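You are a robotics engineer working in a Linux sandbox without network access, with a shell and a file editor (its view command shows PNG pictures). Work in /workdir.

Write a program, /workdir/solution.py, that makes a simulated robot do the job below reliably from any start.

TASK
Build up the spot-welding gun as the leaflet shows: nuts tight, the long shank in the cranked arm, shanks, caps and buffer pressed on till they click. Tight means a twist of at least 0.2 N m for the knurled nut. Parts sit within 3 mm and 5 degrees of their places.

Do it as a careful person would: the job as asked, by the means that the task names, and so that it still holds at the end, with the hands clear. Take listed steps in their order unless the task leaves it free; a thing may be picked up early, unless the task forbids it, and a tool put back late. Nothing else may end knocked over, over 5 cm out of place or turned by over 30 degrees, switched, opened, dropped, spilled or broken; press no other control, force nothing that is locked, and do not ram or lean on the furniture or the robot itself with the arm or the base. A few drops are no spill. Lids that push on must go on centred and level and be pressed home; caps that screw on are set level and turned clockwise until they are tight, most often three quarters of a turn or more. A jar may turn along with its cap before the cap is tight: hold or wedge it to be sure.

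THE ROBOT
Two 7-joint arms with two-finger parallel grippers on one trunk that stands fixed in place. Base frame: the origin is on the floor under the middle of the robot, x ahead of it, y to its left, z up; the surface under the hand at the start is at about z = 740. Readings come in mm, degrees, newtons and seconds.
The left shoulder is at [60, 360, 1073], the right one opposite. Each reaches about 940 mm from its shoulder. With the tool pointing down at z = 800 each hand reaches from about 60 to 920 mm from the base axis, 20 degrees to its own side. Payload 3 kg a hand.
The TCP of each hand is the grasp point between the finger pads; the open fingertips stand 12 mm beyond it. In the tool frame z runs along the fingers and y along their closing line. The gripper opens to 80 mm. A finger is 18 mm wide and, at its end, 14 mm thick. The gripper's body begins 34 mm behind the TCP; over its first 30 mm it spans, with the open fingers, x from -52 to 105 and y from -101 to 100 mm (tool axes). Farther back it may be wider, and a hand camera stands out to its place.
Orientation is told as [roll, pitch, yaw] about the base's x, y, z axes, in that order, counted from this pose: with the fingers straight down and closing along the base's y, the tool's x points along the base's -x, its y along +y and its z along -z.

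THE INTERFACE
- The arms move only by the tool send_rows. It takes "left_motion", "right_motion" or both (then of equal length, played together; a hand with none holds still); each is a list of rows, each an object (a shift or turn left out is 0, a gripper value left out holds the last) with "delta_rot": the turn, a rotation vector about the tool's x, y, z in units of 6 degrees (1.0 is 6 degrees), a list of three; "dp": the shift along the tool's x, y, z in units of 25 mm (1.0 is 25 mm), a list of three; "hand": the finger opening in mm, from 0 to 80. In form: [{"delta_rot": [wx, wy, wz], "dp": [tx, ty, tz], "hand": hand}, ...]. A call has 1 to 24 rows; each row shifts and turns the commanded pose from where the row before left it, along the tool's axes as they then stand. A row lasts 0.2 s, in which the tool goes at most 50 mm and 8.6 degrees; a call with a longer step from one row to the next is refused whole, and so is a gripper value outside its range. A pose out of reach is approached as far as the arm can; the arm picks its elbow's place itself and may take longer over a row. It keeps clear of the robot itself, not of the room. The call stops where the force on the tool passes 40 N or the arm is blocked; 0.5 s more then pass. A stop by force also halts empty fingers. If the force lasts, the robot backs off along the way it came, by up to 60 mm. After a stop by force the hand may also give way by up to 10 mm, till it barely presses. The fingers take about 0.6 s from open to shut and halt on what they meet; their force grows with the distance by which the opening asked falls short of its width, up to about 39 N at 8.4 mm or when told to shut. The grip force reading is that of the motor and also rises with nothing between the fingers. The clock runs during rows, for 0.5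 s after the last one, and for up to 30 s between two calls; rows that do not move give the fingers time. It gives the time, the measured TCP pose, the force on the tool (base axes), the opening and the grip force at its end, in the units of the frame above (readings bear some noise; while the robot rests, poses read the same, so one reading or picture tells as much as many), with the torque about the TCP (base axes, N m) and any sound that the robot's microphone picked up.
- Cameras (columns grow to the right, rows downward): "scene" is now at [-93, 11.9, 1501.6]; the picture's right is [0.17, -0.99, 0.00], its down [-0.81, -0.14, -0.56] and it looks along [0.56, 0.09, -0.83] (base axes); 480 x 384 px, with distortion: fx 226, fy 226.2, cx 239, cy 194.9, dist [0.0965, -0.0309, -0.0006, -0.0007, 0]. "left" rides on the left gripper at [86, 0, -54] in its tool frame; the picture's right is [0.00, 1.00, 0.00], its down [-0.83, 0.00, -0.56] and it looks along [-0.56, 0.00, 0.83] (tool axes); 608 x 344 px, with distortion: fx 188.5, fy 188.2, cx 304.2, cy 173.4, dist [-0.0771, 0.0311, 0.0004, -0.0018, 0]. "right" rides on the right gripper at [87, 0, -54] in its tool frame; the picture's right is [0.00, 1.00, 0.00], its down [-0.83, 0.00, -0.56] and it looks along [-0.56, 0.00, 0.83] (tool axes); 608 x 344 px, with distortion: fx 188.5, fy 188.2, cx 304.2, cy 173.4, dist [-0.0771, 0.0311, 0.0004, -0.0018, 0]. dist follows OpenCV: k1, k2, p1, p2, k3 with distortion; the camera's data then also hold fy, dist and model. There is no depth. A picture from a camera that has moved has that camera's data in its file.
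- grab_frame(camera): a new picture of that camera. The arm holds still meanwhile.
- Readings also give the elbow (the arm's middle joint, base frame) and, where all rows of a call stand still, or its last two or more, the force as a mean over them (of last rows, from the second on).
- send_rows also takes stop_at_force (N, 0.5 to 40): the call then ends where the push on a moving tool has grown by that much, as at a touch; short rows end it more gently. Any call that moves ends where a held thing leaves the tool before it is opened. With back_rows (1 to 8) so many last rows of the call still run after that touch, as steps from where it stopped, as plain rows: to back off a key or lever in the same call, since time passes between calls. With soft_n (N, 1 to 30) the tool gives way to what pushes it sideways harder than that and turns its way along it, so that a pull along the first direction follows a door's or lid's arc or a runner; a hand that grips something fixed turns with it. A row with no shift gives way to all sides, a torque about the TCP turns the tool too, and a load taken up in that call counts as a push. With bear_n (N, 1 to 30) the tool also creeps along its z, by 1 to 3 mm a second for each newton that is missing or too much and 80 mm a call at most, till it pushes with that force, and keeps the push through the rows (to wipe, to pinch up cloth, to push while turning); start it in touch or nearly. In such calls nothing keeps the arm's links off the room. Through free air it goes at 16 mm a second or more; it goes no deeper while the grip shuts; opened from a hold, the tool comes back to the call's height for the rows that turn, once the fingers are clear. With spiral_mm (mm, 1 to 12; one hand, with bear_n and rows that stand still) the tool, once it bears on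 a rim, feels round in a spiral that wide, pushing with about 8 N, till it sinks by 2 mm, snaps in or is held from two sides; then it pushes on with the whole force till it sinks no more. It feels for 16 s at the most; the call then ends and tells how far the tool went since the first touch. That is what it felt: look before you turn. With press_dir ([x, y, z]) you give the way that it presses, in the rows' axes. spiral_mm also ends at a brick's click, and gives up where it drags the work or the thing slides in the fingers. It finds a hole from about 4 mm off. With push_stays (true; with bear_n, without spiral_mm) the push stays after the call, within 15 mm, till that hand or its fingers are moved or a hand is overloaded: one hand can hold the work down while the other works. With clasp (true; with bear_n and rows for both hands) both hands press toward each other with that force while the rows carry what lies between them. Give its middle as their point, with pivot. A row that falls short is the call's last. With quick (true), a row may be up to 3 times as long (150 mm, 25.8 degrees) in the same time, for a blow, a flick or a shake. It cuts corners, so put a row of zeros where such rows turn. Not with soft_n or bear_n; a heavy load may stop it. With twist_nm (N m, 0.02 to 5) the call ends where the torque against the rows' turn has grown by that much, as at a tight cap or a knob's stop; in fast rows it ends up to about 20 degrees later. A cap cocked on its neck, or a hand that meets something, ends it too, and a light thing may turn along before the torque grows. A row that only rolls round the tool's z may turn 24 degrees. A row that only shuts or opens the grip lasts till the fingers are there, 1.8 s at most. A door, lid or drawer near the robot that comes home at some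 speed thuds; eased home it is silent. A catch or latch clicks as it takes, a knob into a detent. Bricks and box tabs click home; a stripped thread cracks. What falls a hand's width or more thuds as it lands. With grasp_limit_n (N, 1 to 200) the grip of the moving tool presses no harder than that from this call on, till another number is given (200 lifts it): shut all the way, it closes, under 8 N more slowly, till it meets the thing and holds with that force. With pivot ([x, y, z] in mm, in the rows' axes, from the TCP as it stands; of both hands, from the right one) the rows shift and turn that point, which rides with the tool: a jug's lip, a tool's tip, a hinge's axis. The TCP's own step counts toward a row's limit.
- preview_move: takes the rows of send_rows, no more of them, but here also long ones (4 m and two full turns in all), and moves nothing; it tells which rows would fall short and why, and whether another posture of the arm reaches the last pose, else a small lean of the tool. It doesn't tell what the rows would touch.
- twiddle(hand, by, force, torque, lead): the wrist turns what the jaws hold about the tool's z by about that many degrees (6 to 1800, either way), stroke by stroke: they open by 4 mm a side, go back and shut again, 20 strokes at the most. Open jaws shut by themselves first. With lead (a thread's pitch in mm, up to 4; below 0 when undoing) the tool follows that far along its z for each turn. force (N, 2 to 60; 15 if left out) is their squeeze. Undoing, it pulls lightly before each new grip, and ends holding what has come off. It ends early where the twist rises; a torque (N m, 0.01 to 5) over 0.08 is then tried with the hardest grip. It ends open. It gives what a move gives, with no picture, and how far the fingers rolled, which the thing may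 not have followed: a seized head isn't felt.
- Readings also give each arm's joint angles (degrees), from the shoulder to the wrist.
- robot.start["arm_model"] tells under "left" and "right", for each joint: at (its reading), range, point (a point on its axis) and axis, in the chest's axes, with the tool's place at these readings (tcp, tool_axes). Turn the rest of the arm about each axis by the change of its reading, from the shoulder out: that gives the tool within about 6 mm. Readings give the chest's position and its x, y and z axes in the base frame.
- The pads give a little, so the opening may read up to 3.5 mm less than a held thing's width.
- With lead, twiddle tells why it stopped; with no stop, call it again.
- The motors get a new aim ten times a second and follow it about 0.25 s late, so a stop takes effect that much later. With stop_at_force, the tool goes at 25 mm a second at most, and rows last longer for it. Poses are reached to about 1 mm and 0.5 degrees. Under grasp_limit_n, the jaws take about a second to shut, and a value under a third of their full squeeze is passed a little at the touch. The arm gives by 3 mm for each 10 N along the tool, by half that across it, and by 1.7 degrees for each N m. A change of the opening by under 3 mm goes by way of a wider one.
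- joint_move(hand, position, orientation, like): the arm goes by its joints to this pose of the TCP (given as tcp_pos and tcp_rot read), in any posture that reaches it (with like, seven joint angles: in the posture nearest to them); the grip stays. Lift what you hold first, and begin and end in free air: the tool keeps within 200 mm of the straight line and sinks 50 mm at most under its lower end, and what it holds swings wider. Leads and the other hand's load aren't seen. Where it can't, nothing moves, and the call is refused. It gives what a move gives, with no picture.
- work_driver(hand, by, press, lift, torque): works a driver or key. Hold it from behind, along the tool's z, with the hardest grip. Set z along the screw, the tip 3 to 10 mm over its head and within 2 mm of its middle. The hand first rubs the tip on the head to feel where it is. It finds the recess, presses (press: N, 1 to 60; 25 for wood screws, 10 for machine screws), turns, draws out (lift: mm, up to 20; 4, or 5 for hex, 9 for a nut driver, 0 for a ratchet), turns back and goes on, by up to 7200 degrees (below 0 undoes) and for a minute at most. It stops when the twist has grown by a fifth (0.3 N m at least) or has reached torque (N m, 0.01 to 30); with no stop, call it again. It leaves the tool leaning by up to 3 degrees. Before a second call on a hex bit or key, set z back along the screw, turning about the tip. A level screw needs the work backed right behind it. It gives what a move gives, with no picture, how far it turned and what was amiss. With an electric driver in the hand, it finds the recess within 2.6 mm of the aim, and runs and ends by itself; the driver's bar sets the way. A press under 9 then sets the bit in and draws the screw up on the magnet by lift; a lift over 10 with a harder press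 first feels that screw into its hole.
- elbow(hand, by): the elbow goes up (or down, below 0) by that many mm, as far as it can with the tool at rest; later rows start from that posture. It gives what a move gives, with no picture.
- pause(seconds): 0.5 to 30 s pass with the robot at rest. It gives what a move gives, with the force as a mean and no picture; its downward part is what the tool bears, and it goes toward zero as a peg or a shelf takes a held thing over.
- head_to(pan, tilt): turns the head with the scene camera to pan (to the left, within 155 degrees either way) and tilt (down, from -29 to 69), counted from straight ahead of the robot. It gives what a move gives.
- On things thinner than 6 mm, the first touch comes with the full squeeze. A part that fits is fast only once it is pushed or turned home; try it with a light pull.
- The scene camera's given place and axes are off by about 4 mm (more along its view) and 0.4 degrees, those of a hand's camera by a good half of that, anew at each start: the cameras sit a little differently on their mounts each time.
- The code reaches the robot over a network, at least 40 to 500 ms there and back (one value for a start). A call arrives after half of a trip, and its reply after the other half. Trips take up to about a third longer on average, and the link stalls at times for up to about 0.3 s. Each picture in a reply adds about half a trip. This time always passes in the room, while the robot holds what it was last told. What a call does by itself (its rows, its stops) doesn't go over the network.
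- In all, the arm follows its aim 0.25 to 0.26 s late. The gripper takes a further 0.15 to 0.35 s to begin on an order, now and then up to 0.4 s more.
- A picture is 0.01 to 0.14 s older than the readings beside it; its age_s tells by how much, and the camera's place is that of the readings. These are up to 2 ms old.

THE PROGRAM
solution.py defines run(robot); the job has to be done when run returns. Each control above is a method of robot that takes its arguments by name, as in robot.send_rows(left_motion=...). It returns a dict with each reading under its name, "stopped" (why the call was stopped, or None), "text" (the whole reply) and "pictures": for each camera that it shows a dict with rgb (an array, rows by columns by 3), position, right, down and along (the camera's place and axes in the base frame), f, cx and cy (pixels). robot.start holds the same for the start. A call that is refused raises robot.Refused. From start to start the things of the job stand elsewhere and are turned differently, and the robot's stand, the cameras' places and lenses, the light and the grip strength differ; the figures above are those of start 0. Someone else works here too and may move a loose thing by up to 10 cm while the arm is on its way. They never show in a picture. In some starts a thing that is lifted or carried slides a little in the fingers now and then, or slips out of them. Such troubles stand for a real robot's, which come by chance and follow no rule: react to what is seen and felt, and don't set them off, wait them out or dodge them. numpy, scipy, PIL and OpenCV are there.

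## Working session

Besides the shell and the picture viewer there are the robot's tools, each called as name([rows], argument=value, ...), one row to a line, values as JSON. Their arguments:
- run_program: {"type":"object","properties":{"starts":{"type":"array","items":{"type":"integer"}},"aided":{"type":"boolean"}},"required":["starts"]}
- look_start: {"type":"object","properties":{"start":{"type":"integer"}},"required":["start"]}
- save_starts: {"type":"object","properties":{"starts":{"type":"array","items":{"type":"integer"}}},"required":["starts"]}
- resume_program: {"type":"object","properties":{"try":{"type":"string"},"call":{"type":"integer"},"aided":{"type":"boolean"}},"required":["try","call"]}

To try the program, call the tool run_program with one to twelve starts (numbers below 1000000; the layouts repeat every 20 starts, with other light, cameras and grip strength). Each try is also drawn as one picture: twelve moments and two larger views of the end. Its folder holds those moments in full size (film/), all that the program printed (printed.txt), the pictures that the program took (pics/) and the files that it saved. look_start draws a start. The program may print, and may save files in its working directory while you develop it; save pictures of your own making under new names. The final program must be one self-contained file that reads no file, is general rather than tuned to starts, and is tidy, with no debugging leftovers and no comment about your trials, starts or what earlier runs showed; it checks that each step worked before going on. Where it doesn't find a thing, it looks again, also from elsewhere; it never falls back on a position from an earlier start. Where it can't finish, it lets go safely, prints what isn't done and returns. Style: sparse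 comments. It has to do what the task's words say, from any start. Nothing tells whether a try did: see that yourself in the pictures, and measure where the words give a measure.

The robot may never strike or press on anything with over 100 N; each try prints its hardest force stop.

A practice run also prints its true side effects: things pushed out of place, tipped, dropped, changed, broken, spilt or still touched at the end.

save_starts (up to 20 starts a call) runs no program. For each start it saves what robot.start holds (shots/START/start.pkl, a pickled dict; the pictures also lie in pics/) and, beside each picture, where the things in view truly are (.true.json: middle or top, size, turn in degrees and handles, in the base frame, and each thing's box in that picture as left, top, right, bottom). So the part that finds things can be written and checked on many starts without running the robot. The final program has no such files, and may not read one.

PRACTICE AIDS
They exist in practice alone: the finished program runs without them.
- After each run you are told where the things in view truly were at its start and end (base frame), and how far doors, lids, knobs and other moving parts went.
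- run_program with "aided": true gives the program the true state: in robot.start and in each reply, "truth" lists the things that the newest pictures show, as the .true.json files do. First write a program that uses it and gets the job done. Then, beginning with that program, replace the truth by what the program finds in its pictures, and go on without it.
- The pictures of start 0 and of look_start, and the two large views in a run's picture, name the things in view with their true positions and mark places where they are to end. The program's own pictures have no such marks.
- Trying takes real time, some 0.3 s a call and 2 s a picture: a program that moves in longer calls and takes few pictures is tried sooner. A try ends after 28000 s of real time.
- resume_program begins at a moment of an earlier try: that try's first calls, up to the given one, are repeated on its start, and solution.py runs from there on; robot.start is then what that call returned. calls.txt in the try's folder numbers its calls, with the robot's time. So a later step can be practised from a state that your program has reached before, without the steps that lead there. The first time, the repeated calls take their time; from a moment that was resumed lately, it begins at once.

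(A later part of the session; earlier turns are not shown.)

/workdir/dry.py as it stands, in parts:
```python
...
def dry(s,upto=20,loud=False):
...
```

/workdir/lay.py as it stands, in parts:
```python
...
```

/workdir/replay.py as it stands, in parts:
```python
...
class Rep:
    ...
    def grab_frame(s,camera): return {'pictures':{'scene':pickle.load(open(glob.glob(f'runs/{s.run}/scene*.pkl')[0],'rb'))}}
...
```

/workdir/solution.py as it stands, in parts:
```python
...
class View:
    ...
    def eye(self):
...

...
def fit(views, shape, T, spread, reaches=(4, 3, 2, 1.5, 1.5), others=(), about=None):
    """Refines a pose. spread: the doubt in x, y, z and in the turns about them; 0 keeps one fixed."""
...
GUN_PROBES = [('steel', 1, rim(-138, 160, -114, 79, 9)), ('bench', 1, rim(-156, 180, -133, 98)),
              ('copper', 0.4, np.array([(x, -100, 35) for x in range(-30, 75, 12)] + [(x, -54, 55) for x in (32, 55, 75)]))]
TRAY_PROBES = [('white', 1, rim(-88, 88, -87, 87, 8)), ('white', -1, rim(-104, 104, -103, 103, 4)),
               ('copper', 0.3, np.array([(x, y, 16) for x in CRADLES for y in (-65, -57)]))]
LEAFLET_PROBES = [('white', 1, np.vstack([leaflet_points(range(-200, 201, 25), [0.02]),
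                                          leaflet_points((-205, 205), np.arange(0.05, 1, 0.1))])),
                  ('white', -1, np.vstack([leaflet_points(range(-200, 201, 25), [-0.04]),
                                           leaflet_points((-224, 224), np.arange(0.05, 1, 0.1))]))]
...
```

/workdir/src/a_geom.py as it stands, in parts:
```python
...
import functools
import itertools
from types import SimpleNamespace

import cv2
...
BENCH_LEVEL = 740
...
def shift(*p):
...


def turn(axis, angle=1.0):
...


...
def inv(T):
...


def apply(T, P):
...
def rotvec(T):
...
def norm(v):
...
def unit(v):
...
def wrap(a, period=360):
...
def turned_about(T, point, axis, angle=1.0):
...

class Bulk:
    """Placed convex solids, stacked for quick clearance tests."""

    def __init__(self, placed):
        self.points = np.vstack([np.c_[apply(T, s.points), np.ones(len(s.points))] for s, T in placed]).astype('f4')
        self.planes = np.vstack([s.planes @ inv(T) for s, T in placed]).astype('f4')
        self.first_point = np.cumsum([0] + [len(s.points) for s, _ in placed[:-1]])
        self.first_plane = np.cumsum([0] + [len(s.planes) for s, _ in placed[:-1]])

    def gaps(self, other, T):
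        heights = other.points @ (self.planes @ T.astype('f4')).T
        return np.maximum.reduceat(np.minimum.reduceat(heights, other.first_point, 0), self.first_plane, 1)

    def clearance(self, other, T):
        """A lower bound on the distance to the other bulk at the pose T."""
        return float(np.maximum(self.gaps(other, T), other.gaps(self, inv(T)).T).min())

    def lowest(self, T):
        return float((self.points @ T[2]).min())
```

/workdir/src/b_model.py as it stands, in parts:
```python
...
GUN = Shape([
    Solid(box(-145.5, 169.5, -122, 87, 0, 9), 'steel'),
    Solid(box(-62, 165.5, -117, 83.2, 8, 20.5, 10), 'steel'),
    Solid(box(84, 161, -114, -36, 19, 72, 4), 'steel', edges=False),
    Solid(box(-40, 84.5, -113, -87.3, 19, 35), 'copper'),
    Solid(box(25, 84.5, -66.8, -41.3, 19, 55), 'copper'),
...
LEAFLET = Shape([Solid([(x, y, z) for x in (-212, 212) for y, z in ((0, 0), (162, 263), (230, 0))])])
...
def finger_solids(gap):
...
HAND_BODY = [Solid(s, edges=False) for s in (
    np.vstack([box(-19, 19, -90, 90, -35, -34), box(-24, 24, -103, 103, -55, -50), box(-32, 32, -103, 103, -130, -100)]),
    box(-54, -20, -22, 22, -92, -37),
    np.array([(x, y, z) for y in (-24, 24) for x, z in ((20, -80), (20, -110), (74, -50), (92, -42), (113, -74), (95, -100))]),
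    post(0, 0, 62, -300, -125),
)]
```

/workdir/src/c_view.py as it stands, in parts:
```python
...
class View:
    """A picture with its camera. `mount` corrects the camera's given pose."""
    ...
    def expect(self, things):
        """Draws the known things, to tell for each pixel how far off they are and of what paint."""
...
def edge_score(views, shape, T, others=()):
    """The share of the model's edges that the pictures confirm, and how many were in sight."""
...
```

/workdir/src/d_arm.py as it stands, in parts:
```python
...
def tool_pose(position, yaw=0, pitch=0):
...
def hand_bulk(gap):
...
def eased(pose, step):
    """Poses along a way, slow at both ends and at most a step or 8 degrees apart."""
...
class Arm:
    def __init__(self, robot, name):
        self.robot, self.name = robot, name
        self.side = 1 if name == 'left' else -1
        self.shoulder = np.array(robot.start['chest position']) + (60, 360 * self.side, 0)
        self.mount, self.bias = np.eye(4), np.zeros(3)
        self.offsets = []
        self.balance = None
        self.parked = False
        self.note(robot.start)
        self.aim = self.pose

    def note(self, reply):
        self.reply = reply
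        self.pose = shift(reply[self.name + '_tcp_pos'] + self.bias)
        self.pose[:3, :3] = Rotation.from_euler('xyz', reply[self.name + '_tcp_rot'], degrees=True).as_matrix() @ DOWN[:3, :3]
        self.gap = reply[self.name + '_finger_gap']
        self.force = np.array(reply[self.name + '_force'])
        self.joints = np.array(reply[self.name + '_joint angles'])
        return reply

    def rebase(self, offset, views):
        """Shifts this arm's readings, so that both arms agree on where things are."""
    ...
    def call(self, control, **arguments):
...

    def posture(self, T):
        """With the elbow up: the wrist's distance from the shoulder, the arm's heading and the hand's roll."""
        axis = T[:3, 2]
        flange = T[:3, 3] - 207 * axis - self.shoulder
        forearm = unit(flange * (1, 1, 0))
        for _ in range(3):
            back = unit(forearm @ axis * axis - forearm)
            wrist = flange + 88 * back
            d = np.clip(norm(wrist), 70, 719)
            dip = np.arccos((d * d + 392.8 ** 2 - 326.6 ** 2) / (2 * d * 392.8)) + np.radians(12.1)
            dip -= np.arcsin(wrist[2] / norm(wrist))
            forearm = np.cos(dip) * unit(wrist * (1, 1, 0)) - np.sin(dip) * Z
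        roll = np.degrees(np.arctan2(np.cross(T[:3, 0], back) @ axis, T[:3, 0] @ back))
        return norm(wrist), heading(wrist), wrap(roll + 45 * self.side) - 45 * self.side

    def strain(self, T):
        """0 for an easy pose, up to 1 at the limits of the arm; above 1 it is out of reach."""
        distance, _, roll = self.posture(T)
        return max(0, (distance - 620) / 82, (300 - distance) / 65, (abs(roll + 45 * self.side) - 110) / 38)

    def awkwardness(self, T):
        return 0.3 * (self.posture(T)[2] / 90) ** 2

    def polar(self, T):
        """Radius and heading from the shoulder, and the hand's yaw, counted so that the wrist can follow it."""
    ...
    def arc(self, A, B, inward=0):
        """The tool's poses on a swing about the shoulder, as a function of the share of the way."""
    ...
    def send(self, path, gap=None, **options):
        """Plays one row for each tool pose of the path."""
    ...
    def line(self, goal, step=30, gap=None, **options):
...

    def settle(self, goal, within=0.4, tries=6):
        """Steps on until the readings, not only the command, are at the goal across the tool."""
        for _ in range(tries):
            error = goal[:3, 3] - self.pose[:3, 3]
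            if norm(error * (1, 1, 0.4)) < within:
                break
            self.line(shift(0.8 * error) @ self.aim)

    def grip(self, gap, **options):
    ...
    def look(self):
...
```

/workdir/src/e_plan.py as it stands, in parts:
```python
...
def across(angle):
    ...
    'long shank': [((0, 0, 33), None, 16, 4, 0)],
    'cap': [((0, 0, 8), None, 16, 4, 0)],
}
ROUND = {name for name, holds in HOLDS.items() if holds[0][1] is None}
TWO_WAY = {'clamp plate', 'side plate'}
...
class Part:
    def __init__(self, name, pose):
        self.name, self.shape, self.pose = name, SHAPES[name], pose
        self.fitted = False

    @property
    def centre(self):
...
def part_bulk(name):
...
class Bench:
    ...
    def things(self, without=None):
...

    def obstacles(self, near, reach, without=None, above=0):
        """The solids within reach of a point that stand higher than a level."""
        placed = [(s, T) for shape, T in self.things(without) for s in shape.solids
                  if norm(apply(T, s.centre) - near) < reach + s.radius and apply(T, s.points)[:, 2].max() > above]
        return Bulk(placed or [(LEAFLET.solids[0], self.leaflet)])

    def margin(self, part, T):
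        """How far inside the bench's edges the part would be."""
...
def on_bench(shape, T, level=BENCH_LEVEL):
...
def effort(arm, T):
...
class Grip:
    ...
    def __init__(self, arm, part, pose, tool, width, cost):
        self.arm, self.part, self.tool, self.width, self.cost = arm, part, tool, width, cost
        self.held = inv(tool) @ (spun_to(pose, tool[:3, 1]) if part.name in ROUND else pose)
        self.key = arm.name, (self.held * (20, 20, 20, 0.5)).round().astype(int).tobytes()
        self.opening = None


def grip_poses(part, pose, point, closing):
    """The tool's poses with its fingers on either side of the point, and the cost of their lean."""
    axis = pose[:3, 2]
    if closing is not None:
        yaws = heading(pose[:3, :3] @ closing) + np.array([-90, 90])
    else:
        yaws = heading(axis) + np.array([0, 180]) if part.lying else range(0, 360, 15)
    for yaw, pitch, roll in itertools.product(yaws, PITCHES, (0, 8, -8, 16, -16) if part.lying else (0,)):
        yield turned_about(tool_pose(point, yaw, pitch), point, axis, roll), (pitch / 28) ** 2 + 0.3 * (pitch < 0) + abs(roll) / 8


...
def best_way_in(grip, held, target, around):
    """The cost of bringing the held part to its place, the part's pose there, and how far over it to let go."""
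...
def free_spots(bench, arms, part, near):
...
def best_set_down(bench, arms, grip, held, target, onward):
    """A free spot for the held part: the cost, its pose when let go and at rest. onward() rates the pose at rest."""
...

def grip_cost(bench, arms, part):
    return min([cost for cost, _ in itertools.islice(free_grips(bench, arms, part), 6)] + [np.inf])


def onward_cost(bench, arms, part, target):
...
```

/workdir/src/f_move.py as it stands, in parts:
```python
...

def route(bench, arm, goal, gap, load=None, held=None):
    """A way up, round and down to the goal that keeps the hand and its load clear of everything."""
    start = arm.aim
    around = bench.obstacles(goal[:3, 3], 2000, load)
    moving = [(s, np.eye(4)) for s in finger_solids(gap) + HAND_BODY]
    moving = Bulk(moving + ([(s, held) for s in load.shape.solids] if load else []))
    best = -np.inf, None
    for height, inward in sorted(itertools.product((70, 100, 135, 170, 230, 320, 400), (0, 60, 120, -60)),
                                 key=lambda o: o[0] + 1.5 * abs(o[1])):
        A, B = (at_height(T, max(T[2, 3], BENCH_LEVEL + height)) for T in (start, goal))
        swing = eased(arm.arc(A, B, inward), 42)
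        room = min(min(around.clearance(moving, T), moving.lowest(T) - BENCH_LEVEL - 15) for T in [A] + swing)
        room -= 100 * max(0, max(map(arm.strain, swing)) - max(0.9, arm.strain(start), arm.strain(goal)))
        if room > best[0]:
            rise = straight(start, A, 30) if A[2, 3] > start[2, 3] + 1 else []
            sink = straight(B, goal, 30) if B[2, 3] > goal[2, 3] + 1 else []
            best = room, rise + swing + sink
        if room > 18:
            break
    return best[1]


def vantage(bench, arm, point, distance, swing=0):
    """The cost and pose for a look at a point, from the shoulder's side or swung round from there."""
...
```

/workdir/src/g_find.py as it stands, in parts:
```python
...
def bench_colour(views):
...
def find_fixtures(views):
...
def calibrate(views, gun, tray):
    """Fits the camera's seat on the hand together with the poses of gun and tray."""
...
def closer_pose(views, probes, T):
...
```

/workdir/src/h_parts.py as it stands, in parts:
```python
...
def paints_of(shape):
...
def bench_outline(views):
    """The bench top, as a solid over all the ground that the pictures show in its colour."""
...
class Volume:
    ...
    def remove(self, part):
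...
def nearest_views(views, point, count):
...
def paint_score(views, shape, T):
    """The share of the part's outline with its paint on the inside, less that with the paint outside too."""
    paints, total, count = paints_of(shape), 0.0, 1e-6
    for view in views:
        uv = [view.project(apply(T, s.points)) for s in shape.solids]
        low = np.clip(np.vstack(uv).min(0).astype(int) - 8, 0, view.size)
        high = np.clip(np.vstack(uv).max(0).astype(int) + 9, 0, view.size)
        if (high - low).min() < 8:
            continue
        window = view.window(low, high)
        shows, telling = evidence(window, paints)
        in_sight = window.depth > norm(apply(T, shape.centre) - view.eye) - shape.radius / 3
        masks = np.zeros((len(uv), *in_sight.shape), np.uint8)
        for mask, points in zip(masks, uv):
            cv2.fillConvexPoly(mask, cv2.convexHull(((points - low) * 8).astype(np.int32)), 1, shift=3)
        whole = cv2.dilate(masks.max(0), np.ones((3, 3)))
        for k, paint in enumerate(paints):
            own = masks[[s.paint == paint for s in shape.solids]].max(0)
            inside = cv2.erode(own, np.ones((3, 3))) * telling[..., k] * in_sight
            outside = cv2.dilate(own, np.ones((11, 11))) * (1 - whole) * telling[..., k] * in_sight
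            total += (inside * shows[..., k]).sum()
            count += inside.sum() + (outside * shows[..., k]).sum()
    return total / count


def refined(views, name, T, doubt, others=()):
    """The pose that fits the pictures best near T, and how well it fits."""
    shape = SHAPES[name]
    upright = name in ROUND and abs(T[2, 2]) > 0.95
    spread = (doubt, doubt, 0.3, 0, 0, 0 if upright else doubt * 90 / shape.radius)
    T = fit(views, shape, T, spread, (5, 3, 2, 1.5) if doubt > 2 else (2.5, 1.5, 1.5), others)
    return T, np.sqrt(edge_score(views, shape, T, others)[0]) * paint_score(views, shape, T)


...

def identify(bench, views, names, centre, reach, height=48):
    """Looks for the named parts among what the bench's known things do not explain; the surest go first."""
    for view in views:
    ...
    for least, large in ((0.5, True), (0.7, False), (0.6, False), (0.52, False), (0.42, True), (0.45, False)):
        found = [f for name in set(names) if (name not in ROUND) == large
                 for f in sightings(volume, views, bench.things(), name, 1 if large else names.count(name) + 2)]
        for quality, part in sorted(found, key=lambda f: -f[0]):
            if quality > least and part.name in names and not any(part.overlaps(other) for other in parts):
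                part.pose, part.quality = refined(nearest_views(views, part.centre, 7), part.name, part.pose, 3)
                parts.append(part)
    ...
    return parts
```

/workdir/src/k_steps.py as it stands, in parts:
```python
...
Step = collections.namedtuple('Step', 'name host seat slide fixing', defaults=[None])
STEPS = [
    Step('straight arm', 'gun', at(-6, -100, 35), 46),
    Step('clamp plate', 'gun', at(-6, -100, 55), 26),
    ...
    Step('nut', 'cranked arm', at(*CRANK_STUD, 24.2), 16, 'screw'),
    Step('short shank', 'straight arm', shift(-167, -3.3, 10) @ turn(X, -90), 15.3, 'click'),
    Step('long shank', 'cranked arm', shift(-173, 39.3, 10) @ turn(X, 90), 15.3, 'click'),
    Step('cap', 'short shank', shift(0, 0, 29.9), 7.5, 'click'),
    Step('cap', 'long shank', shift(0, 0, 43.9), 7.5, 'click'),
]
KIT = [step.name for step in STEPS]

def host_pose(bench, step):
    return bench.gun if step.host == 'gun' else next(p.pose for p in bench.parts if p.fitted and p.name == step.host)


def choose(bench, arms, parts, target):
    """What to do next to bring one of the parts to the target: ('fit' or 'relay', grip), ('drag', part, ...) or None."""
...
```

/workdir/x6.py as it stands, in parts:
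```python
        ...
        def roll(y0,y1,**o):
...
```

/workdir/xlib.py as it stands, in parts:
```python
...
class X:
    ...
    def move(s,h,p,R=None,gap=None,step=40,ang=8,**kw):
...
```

```bash
cd /workdir; python - <<'E'
import re
def sub(f,a,b,n=1):
    t=open(f).read(); assert t.count(a)>=1,(f,a); open(f,'w').write(t.replace(a,b))
sub('src/e_plan.py',"(0, 8, -8, 16, -16) if part.lying","(0, 6, -6, 11, -11) if part.lying")
sub('src/e_plan.py',"'cap': [((0, 0, 8), None, 16, 4, 0)],","'cap': [((0, 0, 11), None, 16, 4, 0)],")
sub('src/e_plan.py',"""        self.fitted = False
""","""        self.step = None
        self.just_found = False
""")
sub('src/e_plan.py',"""    def obstacles(self, near""","""    def loose(self, name=None):
        return [p for p in self.parts if p.step is None and name in (None, p.name)]

    def fitted(self, name):
        return next(p for p in self.parts if p.step and p.name == name)

    def host_pose(self, step):
        return self.gun if step.host == 'gun' else self.fitted(step.host).pose

    def move_host(self, host, pose):
        host.pose = pose
        for part in self.parts:
            if part.step and part.step.host == host.name:
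                part.pose = pose @ part.step.seat

    def obstacles(self, near""")
sub('src/k_steps.py',"""def host_pose(bench, step):
    return bench.gun if step.host == 'gun' else next(p.pose for p in bench.parts if p.fitted and p.name == step.host)


""","")
sub('src/k_steps.py',"""    Step('short shank', 'straight arm', shift(-167, -3.3, 10) @ turn(X, -90), 15.3, 'click'),
    Step('long shank', 'cranked arm', shift(-173, 39.3, 10) @ turn(X, 90), 15.3, 'click'),
    Step('cap', 'short shank', shift(0, 0, 29.9), 7.5, 'click'),
    Step('cap', 'long shank', shift(0, 0, 43.9), 7.5, 'click'),
""","""    Step('short shank', 'straight arm', FIXED_SOCKET, 15.3, 'click'),
    Step('long shank', 'cranked arm', MOVING_SOCKET, 15.3, 'click'),
    Step('cap', 'straight arm', FIXED_SOCKET @ shift(0, 0, 29.9), 7.5, 'click'),
    Step('cap', 'cranked arm', MOVING_SOCKET @ shift(0, 0, 43.9), 7.5, 'click'),
""")
sub('src/k_steps.py',"""STEPS = [
""","""FIXED_SOCKET = shift(-167, -3.3, 10) @ turn(X, -90)
MOVING_SOCKET = shift(-173, 39.3, 10) @ turn(X, 90)
STEPS = [
""")
sub('src/d_arm.py',"""        self.parked = False
        self.note(robot.start)""","""        self.parked = False
        self.load = None
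        self.mishaps = []
        self.sounds = ''
        self.note(robot.start)""")
sub('src/d_arm.py',"""        self.joints = np.array(reply[self.name + '_joint angles'])
""","""        self.joints = np.array(reply[self.name + '_joint angles'])
        self.sounds += str(reply.get('heard') or '')
""")
sub('src/d_arm.py',"""        return 0.3 * (self.posture(T)[2] / 90) ** 2
""","""        \"\"\"A cost for a rolled wrist, and for poses like those in which something went wrong before.\"\"\"
        alike = sum(norm(T[:3, 3] - M[:3, 3]) < 20 and np.trace(T[:3, :3].T @ M[:3, :3]) > 2.8 for M in self.mishaps)
        return 0.3 * (self.posture(T)[2] / 90) ** 2 + 2 * alike
""")
sub('src/d_arm.py',"""    def settle(self, goal, within=0.4, tries=6):
        \"\"\"Steps on until the readings, not only the command, are at the goal across the tool.\"\"\"
        for _ in range(tries):
            error = goal[:3, 3] - self.pose[:3, 3]
            if norm(error * (1, 1, 0.4)) < within:
                break
            self.line(shift(0.8 * error) @ self.aim)
""","""    def nudge(self, offset, **options):
        return self.line(shift(offset) @ self.aim, **options)

    def feel(self, offset, force=5):
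        \"\"\"Goes by the offset or up to a touch, and tells how much of the way is left. A touch has to recur to count.\"\"\"
        goal = shift(offset) @ self.aim
        for _ in range(3):
            before = self.pose[:3, 3]
            if self.line(goal, 8, stop_at_force=force):
                return 0
            left = (goal[:3, 3] - self.pose[:3, 3]) @ unit(np.asarray(offset, float))
            if left < 4 or norm(self.pose[:3, 3] - before) < 2.5:
                break
        return left

    def settle(self, goal, within=0.4, point=(0, 0, 0), axis=Z):
        \"\"\"Steps on until the readings, not only the command, put the tool's point at the goal across the axis.\"\"\"
        for _ in range(6):
            error, tilt = apply(goal, point) - apply(self.pose, point), rotvec(goal @ inv(self.pose))
            if norm(error - 0.7 * (error @ axis) * axis) < within and norm(tilt) < 2.5 * within:
                break
            self.line(shift(0.7 * error) @ turned_about(self.aim, apply(self.aim, point), tilt, 0.6))
""")
sub('src/h_parts.py',"part.pose, part.quality = refined(nearest_views(views, part.centre, 7), part.name, part.pose, 3)","part.pose = refined(nearest_views(views, part.centre, 7), part.name, part.pose, 3)[0]")
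sub('src/h_parts.py',"def identify(bench, views, names, centre, reach, height=48):","def identify(bench, views, names, centre, reach, height=48, sure=0):")
sub('src/h_parts.py',"""        found = [f for name in set(names) if (name not in ROUND) == large
""","""        found = [f for name in set(names) if (name not in ROUND) == large and least >= sure
""")
sub('src/f_move.py',"""def route(bench, arm, goal, gap, load=None, held=None):
    \"\"\"A way up, round and down to the goal that keeps the hand and its load clear of everything.\"\"\"
    start = arm.aim
    around = bench.obstacles(goal[:3, 3], 2000, load)
    moving = [(s, np.eye(4)) for s in finger_solids(gap) + HAND_BODY]
    moving = Bulk(moving + ([(s, held) for s in load.shape.solids] if load else []))
""","""def route(bench, arm, goal, gap):
    \"\"\"A way up, round and down to the goal that keeps the hand and its load clear of everything.\"\"\"
    start, load = arm.aim, arm.load
    around = bench.obstacles(goal[:3, 3], 2000, load and load.part)
    moving = [(s, np.eye(4)) for s in finger_solids(gap) + HAND_BODY]
    moving = Bulk(moving + ([(s, load.held) for s in load.part.shape.solids] if load else []))
""")
E
cat > src/m_job.py <<'E'


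# ---------------------------------------------------------------- getting about and keeping track

# Points of the gun frame to look at: x, y, z, the camera's distance and its swing round the point.
CALIBRATION_LOOKS = {
    'left': [(-20, -40, 35, 250, 0), (-20, -60, 35, 165, 60), (20, -20, 35, 190, -65), (-60, 0, 35, 175, 170)],
    'right': [(120, -40, 35, 250, 0), (60, -70, 35, 170, -55), (180, 0, 35, 200, 70), (300, 0, 35, 170, -170)],
}
SURVEY_LOOKS = {
    'left': [(-230, 90, 0, 230, 0), (-450, 80, 0, 240, 0), (-470, -150, 0, 240, 0), (-250, -150, 0, 230, 0), (-40, -210, 0, 230, 0)],
    'right': [(240, 150, 0, 220, 0), (450, 130, 0, 230, 0), (480, -80, 0, 230, 0), (330, -60, 0, 190, 0), (430, -270, 0, 230, 0),
              (260, -230, 0, 220, 0), (100, -190, 0, 220, 0)],
}


class Unfinished(Exception):
    pass


class Station:
    """The two arms, and what they have seen of the bench."""

    def __init__(self, robot):
        self.robot = robot
        self.arms = [Arm(robot, 'left'), Arm(robot, 'right')]
        self.bench = None

    def park(self, arm):
        goal = tool_pose((310, 540 * arm.side, 1040), -10 * arm.side)
        if not arm.parked:
            path = route(self.bench, arm, goal, arm.gap) if self.bench else eased(arm.arc(arm.aim, goal), 42)
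            arm.parked = arm.send(path)

    def travel(self, arm, goal, gap=None):
        """Takes the arm to the goal, with the other out of the way. Without a gap the fingers stay as they are."""
        self.park(self.arms[arm is self.arms[0]])
        arm.parked = False
        for _ in range(2):
            path = route(self.bench, arm, goal, max(arm.gap, gap or 0))
            rising = len(list(itertools.takewhile(lambda T: norm((T - arm.aim)[:2, 3]) < 0.1 < (T - arm.aim)[2, 3], path)))
            arrived = arm.send(path[:rising]) and self.raise_elbow(arm) and arm.send(path[rising:], gap)
            if arrived and norm((arm.pose - goal)[:3, 3]) < 8:
                return True
            if arm.load and arm.gap < arm.load.width - 5:
                return False
            arm.aim = arm.pose if not arrived else arm.aim
        arm.mishaps.append(goal)
        return False

    def raise_elbow(self, arm):
        if abs(arm.joints[2]) > 45:
            aim = arm.aim
            arm.call('elbow', by=300)
            arm.aim = aim
        return True

    def look_at(self, arm, point, distance, swing=0):
        pose = vantage(self.bench, arm, point, distance, swing)[1]
        return [arm.look()] if pose is not None and self.travel(arm, pose, 80) else []

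    def tour(self, arm, looks, extra_swing=0):
        return [view for *point, distance, swing in looks
                for view in self.look_at(arm, apply(self.bench.gun, point), distance, swing + extra_swing)]

    def look_round(self, point, distance, swings):
        arm = min(self.arms, key=lambda a: vantage(self.bench, a, point, distance)[0] + a.parked / 2 + norm(point - a.shoulder) / 300)
        return [view for swing in swings for view in self.look_at(arm, point, distance, swing)]

    def survey(self):
        for arm in self.arms:
            self.park(arm)
        scene = View(self.robot.grab_frame(camera='scene')['pictures']['scene'])
        scene.balance = bench_colour([scene])
        self.bench = Bench(*find_fixtures([scene]))
        bench, views = self.bench, []
        for arm in self.arms[::-1]:
            own = self.tour(arm, CALIBRATION_LOOKS[arm.name] + SURVEY_LOOKS[arm.name])
            arm.balance = bench_colour(own)
            for view in own:
                view.balance = arm.balance
            if not views:
                bench.gun, bench.tray = closer_pose(own, GUN_PROBES, bench.gun), closer_pose(own, TRAY_PROBES, bench.tray)
                arm.mount, bench.gun, bench.tray = calibrate(own, bench.gun, bench.tray)
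            else:
                arm.mount, gun, _ = calibrate(own, bench.gun, bench.tray)
                arm.rebase(bench.gun[:3, 3] - gun[:3, 3], own)
            views += own
        bench.leaflet = fit(views, LEAFLET, closer_pose(views, LEAFLET_PROBES, bench.leaflet), (9, 9, 0, 0, 0, 3), (8, 5, 3, 2),
                            [(GUN, bench.gun)])
        bench.outline = bench_outline(views)
        bench.parts = identify(bench, views, KIT, bench.gun[:3, 3], 800)

    def missing(self):
        return list((collections.Counter(KIT) - collections.Counter(p.name for p in self.bench.parts)).elements())

    def review(self, views, centre, reach, sure):
        """Forgets the loose parts that are no longer where they were, and looks for all that are missing."""
        bench = self.bench
        loose, bench.parts = bench.loose(), [p for p in bench.parts if p.step]
        for view in views:
            view.expect(bench.things())
        for part in loose:
            near = [v for v in nearest_views(views, part.centre, 3) if norm(v.eye - part.centre) < 280]
            if len(near) < 2 or refined(near, part.name, part.pose, 3)[1] > 0.3:
                bench.parts.append(part)
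        if self.missing():
            for part in identify(bench, views, self.missing(), centre, reach, 112, sure):
                part.just_found = True
                bench.parts.append(part)

    def search(self, name, point):
        """Looks for a missing part round the point, then ever wider."""
        count = self.missing().count(name)
        views = self.look_round(point, 170, (0, 75, -75))
        self.review(views, point, 130, 0.5)
        if self.missing().count(name) == count:
            for angle in range(0, 360, 72):
                views += self.look_round(point + 110 * across(angle), 190, (angle / 2 - 72,))
            self.review(views, point, 240, 0.5)
        for swing in (0, 70):
            if self.missing().count(name) == count:
                for arm in self.arms:
                    views += self.tour(arm, SURVEY_LOOKS[arm.name] + CALIBRATION_LOOKS[arm.name][1:], swing)
                self.review(views, self.bench.gun[:3, 3], 800, 0)

    def find_again(self, part):
        self.bench.parts.remove(part)
        self.search(part.name, np.r_[part.centre[:2], min(part.centre[2], BENCH_LEVEL + 35)])

    def glance(self, arm, without=None):
        return arm.look().expect(self.bench.things(without))

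    def register(self, view, step):
        """Corrects the arm's readings by how the gun looks from here, and measures what the step's part sits on."""
        bench = self.bench
        view.expect(bench.things())
        gun = fit([view], GUN, bench.gun, (1, 1, 0.5, 0, 0, 0), (3, 2, 1.5, 1.5))
        view.arm.rebase(bench.gun[:3, 3] - gun[:3, 3], [view])
        if step.host != 'gun':
            host = bench.fitted(step.host)
            view.expect(bench.things(host))
            bench.move_host(host, fit([view], host.shape, host.pose, (0.5, 0.5, 0, 0, 0, 1.5), (5, 3, 2, 1.5), about=host.pose))
E
cat > src/n_hands.py <<'E'


# ---------------------------------------------------------------- taking, sliding and setting down

HOVER = 45


def gone_by(part, pose):
    return norm(apply(pose, part.shape.centre) - part.centre)


def approach(station, arm, part, tool, gap):
    """Goes over a loose part and looks at it. Gives the tool's pose as corrected by the look, or None."""
    if not station.travel(arm, shift(0, 0, HOVER) @ tool, gap):
        return None
    pose, quality = refined([station.glance(arm, part)], part.name, part.pose, 3)
    trusted, part.just_found = part.just_found, False
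    if quality > 0.4 and gone_by(part, pose) < 5:
        tool, part.pose = pose @ inv(part.pose) @ tool, pose
    elif not trusted:
        return station.find_again(part)
    return tool


def take(station, grip):
    arm, part = grip.arm, grip.part
    tool = approach(station, arm, part, grip.tool, grip.opening)
    if tool is None:
        return False
    over = shift(0, 0, 18) @ tool
    if arm.feel(over[:3, 3] - arm.aim[:3, 3], 6) < 3 and arm.line(over):
        arm.settle(over, 0.7)
        if arm.feel(-18 * Z, 6) < 3:
            arm.grip(0)
            if -4.5 < arm.gap - grip.width < 3:
                view = station.glance(arm, part)
                pose = view.tool @ grip.held
                pose[2, 3] += part.centre[2] - apply(pose, part.shape.centre)[2]
                seen, grip.quality = refined([view], part.name, pose, 2)
                part.pose = seen if grip.quality > 0.25 else pose
                grip.held, arm.load = inv(view.tool) @ part.pose, grip
                return True
            arm.grip(grip.opening)
    arm.mishaps.append(tool)
    arm.nudge(HOVER * Z)
    station.find_again(part)
    return False


def let_go(arm, room=7):
    grip, arm.load = arm.load, None
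    grip.part.pose = arm.pose @ grip.held
    arm.grip(grip.width + room)
    arm.nudge(35 * Z)


def still_held(station, arm):
    """If the part has slipped out of the fingers, looks for it below."""
    if arm.gap > arm.load.width - 5:
        return True
    part, arm.load = arm.load.part, None
    part.pose = arm.pose @ shift(-part.shape.centre)
    station.find_again(part)
    return False


def check_hold(station, view, grip):
    """Measures how the part sits in the fingers now, and tells whether that is sure."""
    part = grip.part
    view.expect(station.bench.things(part))
    part.pose = view.tool @ grip.held
    pose, quality = refined([view], part.name, part.pose, 1)
    if gone_by(part, pose) > 1.2 or quality < 0.8 * grip.quality:
        pinch, options = view.tool @ shift(0, 0, 7), []
        for slide, tip in itertools.product((0, 3, 6, 10), (0, 12, -12)):
            guess = shift(0, 0, -slide) @ pinch @ turn(Y, tip) @ inv(pinch) @ part.pose
            guess = fit([view], part.shape, guess, (1, 0.5, 2.5, 0.5, 5, 0.5), (5, 3, 2, 1.5), about=pinch)
            options.append((match([view], part.shape, guess) - slide / 200 - abs(tip) / 200, guess))
        best = max(options, key=lambda o: o[0])
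        if best[0] > quality + 0.05:
            quality, pose = best
    if quality < 0.55 * grip.quality:
        return False
    part.pose, grip.held = pose, inv(view.tool) @ pose
    return True


def set_down(station, arm, target):
    """Puts the held part on a free spot, the right way up if it can, and looks how it came to lie."""
    grip, bench = arm.load, station.bench
    part = grip.part
    cost, pose, rest = best_set_down(bench, station.arms, grip, grip.held, target,
                                     lambda: min(onward_cost(bench, station.arms, part, target), 40))
    if pose is None:
        pose = rest = anywhere(bench, station.arms, grip)
    arrived = station.travel(arm, shift(0, 0, 22) @ pose @ inv(grip.held))
    if still_held(station, arm):
        arm.feel(-25 * Z if arrived else (BENCH_LEVEL - arm.pose[2, 3]) * Z, 3)
        let_go(arm, 12)
        station.find_again(part)


def drag(station, part, arm, tool, move):
    tool = approach(station, arm, part, tool, 2)
    if tool is not None:
        arm.line(shift(0, 0, 15) @ tool)
        if abs(arm.feel(-21 * Z, 4) - 6) < 4.5:
            arm.nudge(move[:3, 3], step=8, bear_n=6, press_dir=(-arm.aim[2, :3]).tolist())
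            part.pose = move @ part.pose
        else:
            arm.mishaps.append(tool)
        arm.nudge(HOVER * Z)
        station.find_again(part)
E
cat > src/p_fit.py <<'E'


# ---------------------------------------------------------------- fitting the parts

PITCH = 1.25
THREAD = 7.6


def bring(station, arm, step):
    """Carries the held part to just before its seat. Gives its pose when seated and how far over that to let go."""
    grip, bench = arm.load, station.bench
    for _ in range(3):
        target = bench.host_pose(step) @ step.seat
        axis = target[:3, 2]
        _, pose, drop = best_way_in(grip, grip.held, target, bench.obstacles(target[:3, 3], 330, grip.part))
        if pose is None:
            break
        seat, entry = inv(bench.host_pose(step)) @ pose, shift((step.slide + 3.5) * axis)
        planned = entry @ pose @ inv(grip.held)
        if not station.travel(arm, shift(0, 0, 20) @ planned):
            break
        view = arm.look()
        grip.part.pose = view.tool @ grip.held
        station.register(view, step)
        if not check_hold(station, view, grip):
            break
        pose = bench.host_pose(step) @ seat
        before = entry @ pose @ inv(grip.held)
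        if norm(rotvec(inv(planned) @ before)) < 4:
            arm.line(shift(0, 0, 12) @ before)
            if arm.feel(-12 * Z) > 2:
                break
            arm.settle(before, point=grip.held[:3, 3], axis=axis)
            return pose, drop
    return None, 0


def push_on(arm, step, pose, drop):
    """Slides the held part onto its seat, feeling round where it sticks, and tells whether it got there."""
    axis = pose[:3, 2]
    home = THREAD if step.fixing == 'screw' else drop

    def left():
        return ((arm.pose @ arm.load.held - pose)[:3, 3] @ axis) - home

    def done():
        return 'snap' in arm.sounds if step.fixing == 'click' else left() < 2.5

    arm.sounds = ''
    arm.feel(-(left() + (0 if drop else 3)) * axis)
    for width in (3, 3, 5):
        if done() or left() < -8:
            break
        arm.send([arm.aim] * 3, bear_n=25 if step.fixing == 'click' else 8, spiral_mm=width,
                 press_dir=(-axis @ arm.aim[:3, :3]).tolist())
        if step.fixing == 'click' and not done() and left() < 4:
            arm.feel(-9 * axis, 35)
    return done() and left() > -8


def height_seen(views, part, seated, slide):
    """How far up its axis from the seat the pictures show the part, and how well it fits there."""
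    options = []
    for height in np.arange(0, slide + 4, 4):
        pose = fit(views, part.shape, seated @ shift(0, 0, height), (0.3, 0.3, 2, 0, 0, 0), (3, 2, 1.5), about=seated)
        options.append((match(views, part.shape, pose) + 0.05 * (height == 0), (inv(seated) @ pose)[2, 3]))
    return max(options)[::-1]


def inspect(station, arm, part, step, seated, expected=0):
    """Checks that the part is on its seat; if not, it counts as loose again."""
    views = [station.glance(arm, part)]
    height, quality = height_seen(views, part, seated, step.slide)
    if abs(height - expected) > 2.5 or quality < 0.3:
        more = station.look_round(apply(seated, part.shape.centre), 130, (60, -60))
        views += [view.expect(station.bench.things(part)) for view in more]
        height, quality = height_seen(views, part, seated, step.slide)
    part.pose = seated @ shift(0, 0, height)
    if quality < 0.2:
        station.find_again(part)
    return quality >= 0.2 and abs(height - expected) <= 3


def widest_sweep(arm, around, top):
    """The tool's place for turning a nut with this top, and the yaws between which the open fingers have room."""
    yaws = arm.polar(shift(top))[1] - 45 * arm.side + np.arange(-140, 141, 5)
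    best = None, [0]
    for bite in (9, 6.5, 4.5, 3.5):
        place = top + (12 - bite) * Z
        free = [around.clearance(hand_bulk(34), tool_pose(place, yaw)) > 1.3 and arm.strain(tool_pose(place, yaw)) < 1 for yaw in yaws]
        sweep = max(([yaws[i] for i in group] for ok, group in itertools.groupby(range(len(yaws)), free.__getitem__) if ok),
                    key=len, default=[])
        if len(sweep) > 1.5 * len(best[1]):
            best = place, sweep
    return best[0], best[1][-1], best[1][0]


def roll_to(arm, yaw, pace=23, **options):
    start, angle = arm.aim, arm.polar(arm.aim)[2] - yaw
    count = int(abs(angle) / pace) + 1
    return arm.send([start @ turn(Z, angle * (i + 1) / count) for i in range(count)], **options)


def tighten(station, nut, step):
    """Runs the nut down its stud stroke by stroke, and pulls it up with the full grip."""
    bench = station.bench

    def top(turned):
        return apply(bench.host_pose(step) @ step.seat, (0, 0, 14.6 + max(THREAD - turned / 360 * PITCH, 0)))

    around = bench.obstacles(top(0), 300, nut)
    arm = min(station.arms, key=lambda a: effort(a, tool_pose(top(2000), a.polar(shift(top(0)))[1])) + a.parked / 2)
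    turned, stiff, sweep = 0, 0, None
    for _ in range(40):
        place, start, end = widest_sweep(arm, around, top(turned + 280))
        if place is None:
            break
        if sweep is None or not end - 3 < arm.polar(arm.aim)[2] < start + 3:
            if not station.travel(arm, tool_pose(place + 22 * Z, start), 34):
                break
            station.register(arm.look(), step)
            place[:2], sweep = top(0)[:2], True
            arm.feel(place + Z - arm.aim[:3, 3])
            arm.settle(tool_pose(place + Z, start), 0.6)
        else:
            roll_to(arm, start)
            arm.line(tool_pose(place + Z, start))
        arm.send([arm.aim, shift(-Z) @ arm.aim], 0 if stiff else 21)
        if abs(arm.gap - 24.8) > 2.2:
            break
        if stiff:
            stopped = not roll_to(arm, max(end, start - 46), 2, twist_nm=0.4)
        else:
            stopped = not roll_to(arm, end, twist_nm=0.15)
        turned += start - arm.polar(arm.pose)[2]
        arm.send([arm.aim], 34)
        if stopped and stiff:
            arm.nudge(35 * Z)
            return arm
        stiff = stopped
    arm.grip(34)
    arm.nudge(35 * Z)
    return None


def fit_part(station, arm, step):
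    part = arm.load.part
    pose, drop = bring(station, arm, step)
    if pose is None or not push_on(arm, step, pose, drop):
        if pose is not None:
            arm.mishaps.append(pose @ inv(arm.load.held))
            arm.feel(max(step.slide + 4 - (inv(pose) @ arm.pose @ arm.load.held)[2, 3], 1) * pose[:3, 2], 15)
        if still_held(station, arm):
            set_down(station, arm, station.bench.host_pose(step) @ step.seat)
        return False
    let_go(arm)
    if step.fixing == 'screw':
        arm = tighten(station, part, step)
        if arm is None:
            station.find_again(part)
            return False
    if not inspect(station, arm, part, step, pose):
        return False
    part.step, part.pose = step, pose if part.name in TWO_WAY else station.bench.host_pose(step) @ step.seat
    return True


def build(station, step):
    bench = station.bench
    for _ in range(10):
        target = bench.host_pose(step) @ step.seat
        if not bench.loose(step.name):
            station.search(step.name, bench.tray[:3, 3])
        if not bench.loose(step.name):
            raise Unfinished(f'the {step.name} is nowhere to be seen')
        cost, action = choose(bench, station.arms, bench.loose(step.name), target)
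        if cost == np.inf:
            raise Unfinished(f'the hands cannot get at the {step.name}')
        if action[0] == 'drag':
            drag(station, *action[1:])
        elif take(station, action[1]):
            if action[0] == 'relay':
                set_down(station, action[1].arm, target)
            elif fit_part(station, action[1].arm, step):
                return
    raise Unfinished(f'the {step.name} would not go on')


def run(robot):
    station, to_do = Station(robot), list(STEPS)
    try:
        station.survey()
        while to_do:
            build(station, to_do[0])
            to_do.pop(0)
    except (Unfinished, robot.Refused) as trouble:
        print(f'Stopped: {trouble}. Not fitted: {", ".join(step.name for step in to_do)}.')
    for arm in station.arms:
        if arm.load:
            arm.feel((BENCH_LEVEL - arm.pose[2, 3]) * Z, 3)
            let_go(arm)
        station.park(arm)
E
python - <<'E'
def sub(f,a,b,n=1):
    t=open(f).read(); assert t.count(a)>=1,(f,a); open(f,'w').write(t.replace(a,b))
sub('/workdir/src/h_parts.py','''def refined(views, name''','''def match(views, shape, T):
    return np.sqrt(edge_score(views, shape, T)[0]) * paint_score(views, shape, T)


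def refined(views, name''')
sub('/workdir/src/h_parts.py',"def refined(views, name, T, doubt, others=()):","def refined(views, name, T, doubt):")
sub('/workdir/src/h_parts.py',"""else (2.5, 1.5, 1.5), others)
    return T, np.sqrt(edge_score(views, shape, T, others)[0]) * paint_score(views, shape, T)""","""else (2.5, 1.5, 1.5))
    return T, match(views, shape, T)""")
sub('/workdir/src/e_plan.py','''def grip_cost(bench''','''def anywhere(bench, arms, grip):
    """A pose for the held part on a free spot, with the hand upright."""
    tools = [tool_pose(spot, yaw) for spot in free_spots(bench, arms, grip.part, grip.arm.pose[:3, 3])[:5] for yaw in range(0, 360, 30)]
    around = bench.obstacles(tools[0][:3, 3], 2000, grip.part)
    poses = [on_bench(grip.part.shape, tool @ grip.held) for tool in tools]
    return min(poses, key=lambda T: effort(grip.arm, T @ inv(grip.held)) + max(0, 12 - bench.margin(grip.part, T))
               + max(0, 12 - around.clearance(part_bulk(grip.part.name), T))
               + max(0, 8 - around.clearance(hand_bulk(round(grip.width + 14)), T @ inv(grip.held))))


def grip_cost(bench''')
sub('/workdir/src/e_plan.py',"        self.opening = None\n","        self.opening = self.quality = None\n")
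E
```

```text
(no output)
```

```bash
cd /workdir; grep -v '^    \[' runs/f0/log.txt | grep -c . ; cat > t.py <<'E'
from dry import *
import cProfile,pstats
cProfile.run('dry(0,11)','prof.out'); pstats.Stats('prof.out').sort_stats('cumtime').print_stats(28)
E
OMP_NUM_THREADS=1 python t.py | cut -c1-130 | sed 's#/workdir/src/##; s#/usr.*/##'
```

```text
128
0 66s 10 side plate drag 7.8 l [-60, 0] 32s
Mon Dec 21 18:01:28 2026    prof.out

         10379042 function calls (10280145 primitive calls) in 66.160 seconds

   Ordered by: cumulative time
   List reduced from 301 to 28 due to restriction <28>

   ncalls  tottime  percall  cumtime  percall filename:lineno(function)
        1    0.000    0.000   66.160   66.160 {built-in method builtins.exec}
        1    0.000    0.000   66.160   66.160 <string>:1(<module>)
        1    0.001    0.001   66.160   66.160 /workdir/dry.py:13(dry)
       12    0.001    0.000   66.139    5.512 k_steps.py:34(choose)
       16    0.024    0.002   36.562    2.285 e_plan.py:216(plan_direct)
117219/18339    0.227    0.000   30.094    0.002 {built-in method builtins.sorted}
    12005    0.367    0.000   30.022    0.003 e_plan.py:155(grips)
    38875    8.560    0.000   28.792    0.001 d_arm.py:75(posture)
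    10083    0.356    0.000   28.574    0.003 a_geom.py:219(clearance)
        1    0.085    0.085   27.177   27.177 e_plan.py:309(plan_drag)
    20166    3.634    0.000   27.176    0.001 a_geom.py:215(gaps)
     4152    0.167    0.000   24.668    0.006 e_plan.py:171(room_cost)
    40332   23.422    0.001   23.422    0.001 {method 'reduceat' of 'numpy.ufunc' objects}
       57    0.020    0.000   21.702    0.381 e_plan.py:191(free_grips)
       20    0.001    0.000   20.486    1.024 e_plan.py:287(grip_cost)
     2314    0.018    0.000   17.535    0.008 e_plan.py:183(grip_room)
    20008    0.143    0.000   15.329    0.001 d_arm.py:90(strain)
    18867    0.066    0.000   14.282    0.001 e_plan.py:125(effort)
    18867    0.177    0.000   13.888    0.001 d_arm.py:95(awkwardness)
      230    0.139    0.001   10.106    0.044 e_plan.py:200(best_way_in)
   557863    4.371    0.000    8.697    0.000 a_geom.py:50(norm)
   278585    2.583    0.000    6.928    0.000 a_geom.py:54(unit)
   557863    2.822    0.000    2.822    0.000 {built-in method numpy._core._multiarray_umath.c_einsum}
    10029    0.121    0.000    2.778    0.000 e_plan.py:144(grip_poses)
```

```bash
cd /workdir; cat > sub.py <<'E'
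def sub(f,a,b):
    f='/workdir/'+f; t=open(f).read(); assert t.count(a)==1,(f,a,t.count(a)); open(f,'w').write(t.replace(a,b))
def between(f,a,z,b):
    f='/workdir/'+f; t=open(f).read(); assert t.count(a)==1,(f,a,t.count(a)); i=t.index(a); j=t.index(z,i+1) if z else len(t); open(f,'w').write(t[:i]+b+t[j:])
E
python - <<'E'
from sub import *
between('src/a_geom.py','class Bulk:',None,'''class Bulk:
    """Placed convex solids, stacked for quick clearance tests."""

    def __init__(self, placed):
        self.corners = [np.c_[apply(T, s.points), np.ones(len(s.points))] for s, T in placed]
        self.faces = [s.planes @ inv(T) for s, T in placed]
        self.centres = np.array([T @ (*s.centre, 1) for s, T in placed])
        self.radii = np.array([s.radius for s, _ in placed])
        self.points, self.planes = np.vstack(self.corners), np.vstack(self.faces)
        self.first_plane = np.cumsum([0] + [len(f) for f in self.faces[:-1]])

    def ball_gaps(self, other, T):
        return np.maximum.reduceat(other.centres @ (self.planes @ T).T, self.first_plane, 1) - other.radii[:, None]

    def clearance(self, other, T):
        """A lower bound on the distance to the other bulk at the pose T, up to 25."""
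        back, least = inv(T), 25.0
        bounds = np.maximum(self.ball_gaps(other, T).T, other.ball_gaps(self, back))
        for k in np.argsort(bounds, None):
            i, j = divmod(k, len(other.radii))
            if bounds[i, j] >= least or least < -4:
                break
            gap = (other.corners[j] @ (self.faces[i] @ T).T).min(0).max()
            if gap < least:
                least = min(least, max(gap, (self.corners[i] @ (other.faces[j] @ back).T).min(0).max()))
        return least

    def lowest(self, T):
        return float((self.points @ T[2]).min())
''')
between('src/d_arm.py','    def posture(self, T):','    def strain','''    def posture(self, T):
        """With the elbow up: the wrist's distance from the shoulder, and the hand's roll."""
        ahead, side, axis = T[:3, :3].T
        flange = T[:3, 3] - 207 * axis - self.shoulder
        forearm = flange * (1, 1, 0)
        for _ in range(3):
            back = forearm @ axis * axis - forearm
            x, y, z = (flange + 88 / math.hypot(*back, 1e-6) * back).tolist()
            distance, level = math.hypot(x, y, z), math.hypot(x, y, 1e-6)
            d = min(max(distance, 70), 719)
            dip = math.acos((d * d + 392.8 ** 2 - 326.6 ** 2) / (2 * d * 392.8)) + 0.211 - math.atan2(z, level)
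            forearm = np.array([math.cos(dip) * x / level, math.cos(dip) * y / level, -math.sin(dip)])
        return distance, wrap(math.degrees(math.atan2(side @ back, ahead @ back)) + 45 * self.side) - 45 * self.side

''')
sub('src/d_arm.py','distance, _, roll = self.posture(T)','distance, roll = self.posture(T)')
sub('src/d_arm.py','self.posture(T)[2]','self.posture(T)[1]')
sub('src/a_geom.py','import itertools\n','import itertools\nimport math\n')
sub('src/h_parts.py','paints, total, count = paints_of(shape), 0.0, 1e-6','paints, total, count = paints_of(shape), 6.0, 12.0')
sub('src/n_hands.py','''    if quality < 0.55 * grip.quality:
        return False
''','''    if quality < 0.35 * grip.quality:
        return False
''')
sub('src/p_fit.py','''        if not check_hold(station, view, grip):
            break
''','''        if not check_hold(station, view, grip):
            arm.mishaps.append(pose @ inv(grip.held))
            break
''')
E
python - <<'E'
import re
t=open('/workdir/src/a_geom.py').read()
print(t[-200:])
E
git -C /workdir status >/dev/null 2>&1 || (cd /workdir && git init -q . 2>/dev/null); tail -5 src/a_geom.py; head -8 src/b_model.py; OMP_NUM_THREADS=1 python t.py | cut -c1-130 | sed 's#/workdir/src/##; s#/nix.*/##' | head -30
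```

```text
               least = min(least, max(gap, (self.corners[i] @ (other.faces[j] @ back).T).min(0).max()))
        return least

    def lowest(self, T):
        return float((self.points @ T[2]).min())

                least = min(least, max(gap, (self.corners[i] @ (other.faces[j] @ back).T).min(0).max()))
        return least

    def lowest(self, T):
        return float((self.points @ T[2]).min())


# ---------------------------------------------------------------- the things on the bench
# Gun frame: origin on the bench under the pivot post, x toward the transformer, y toward the cylinder.
# Each part goes to its place along its own -z.

STUDS = {'clamp': (-6, -100, 81), 'pivot': (0, 0, 86), 'post': (64, 0, 86), 'terminal': (38, -54, 75)}
CRANK_STUD = (-59.5, 32)
0 17s 10 side plate drag 7.8 l [-60, 0] 6s
Mon Dec 21 18:02:23 2026    prof.out

         3730781 function calls (3730764 primitive calls) in 16.764 seconds

   Ordered by: cumulative time
   List reduced from 309 to 28 due to restriction <28>

   ncalls  tottime  percall  cumtime  percall filename:lineno(function)
        1    0.000    0.000   16.764   16.764 {built-in method builtins.exec}
        1    0.000    0.000   16.764   16.764 <string>:1(<module>)
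        1    0.001    0.001   16.764   16.764 /workdir/dry.py:13(dry)
       12    0.004    0.000   16.747    1.396 k_steps.py:34(choose)
       16    0.025    0.002   10.808    0.675 e_plan.py:216(plan_direct)
      594    0.029    0.000    9.055    0.015 {built-in method builtins.sorted}
    12005    0.283    0.000    9.017    0.001 e_plan.py:155(grips)
        1    0.037    0.037    5.417    5.417 e_plan.py:309(plan_drag)
    38875    4.233    0.000    5.273    0.000 d_arm.py:75(posture)
       57    0.013    0.000    4.606    0.081 e_plan.py:191(free_grips)
     4152    0.089    0.000    4.427    0.001 e_plan.py:171(room_cost)
       20    0.002    0.000    4.348    0.217 e_plan.py:287(grip_cost)
    10083    0.962    0.000    4.240    0.000 a_geom.py:221(clearance)
     2314    0.013    0.000    3.357    0.001 e_plan.py:183(grip_room)
    20008    0.097    0.000    2.996    0.000 d_arm.py:89(strain)
    18867    0.047    0.000    2.831    0.000 e_plan.py:125(effort)
    18867    0.134    0.000    2.581    0.000 d_arm.py:94(awkwardness)
      230    0.096    0.000    2.436    0.011 e_plan.py:200(best_way_in)
    10029    0.076    0.000    2.369    0.000 e_plan.py:144(grip_poses)
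    41152    1.578    0.000    1.921    0.000 a_geom.py:26(turn)
    20166    0.812    0.000    1.760    0.000 a_geom.py:218(ball_gaps)
```

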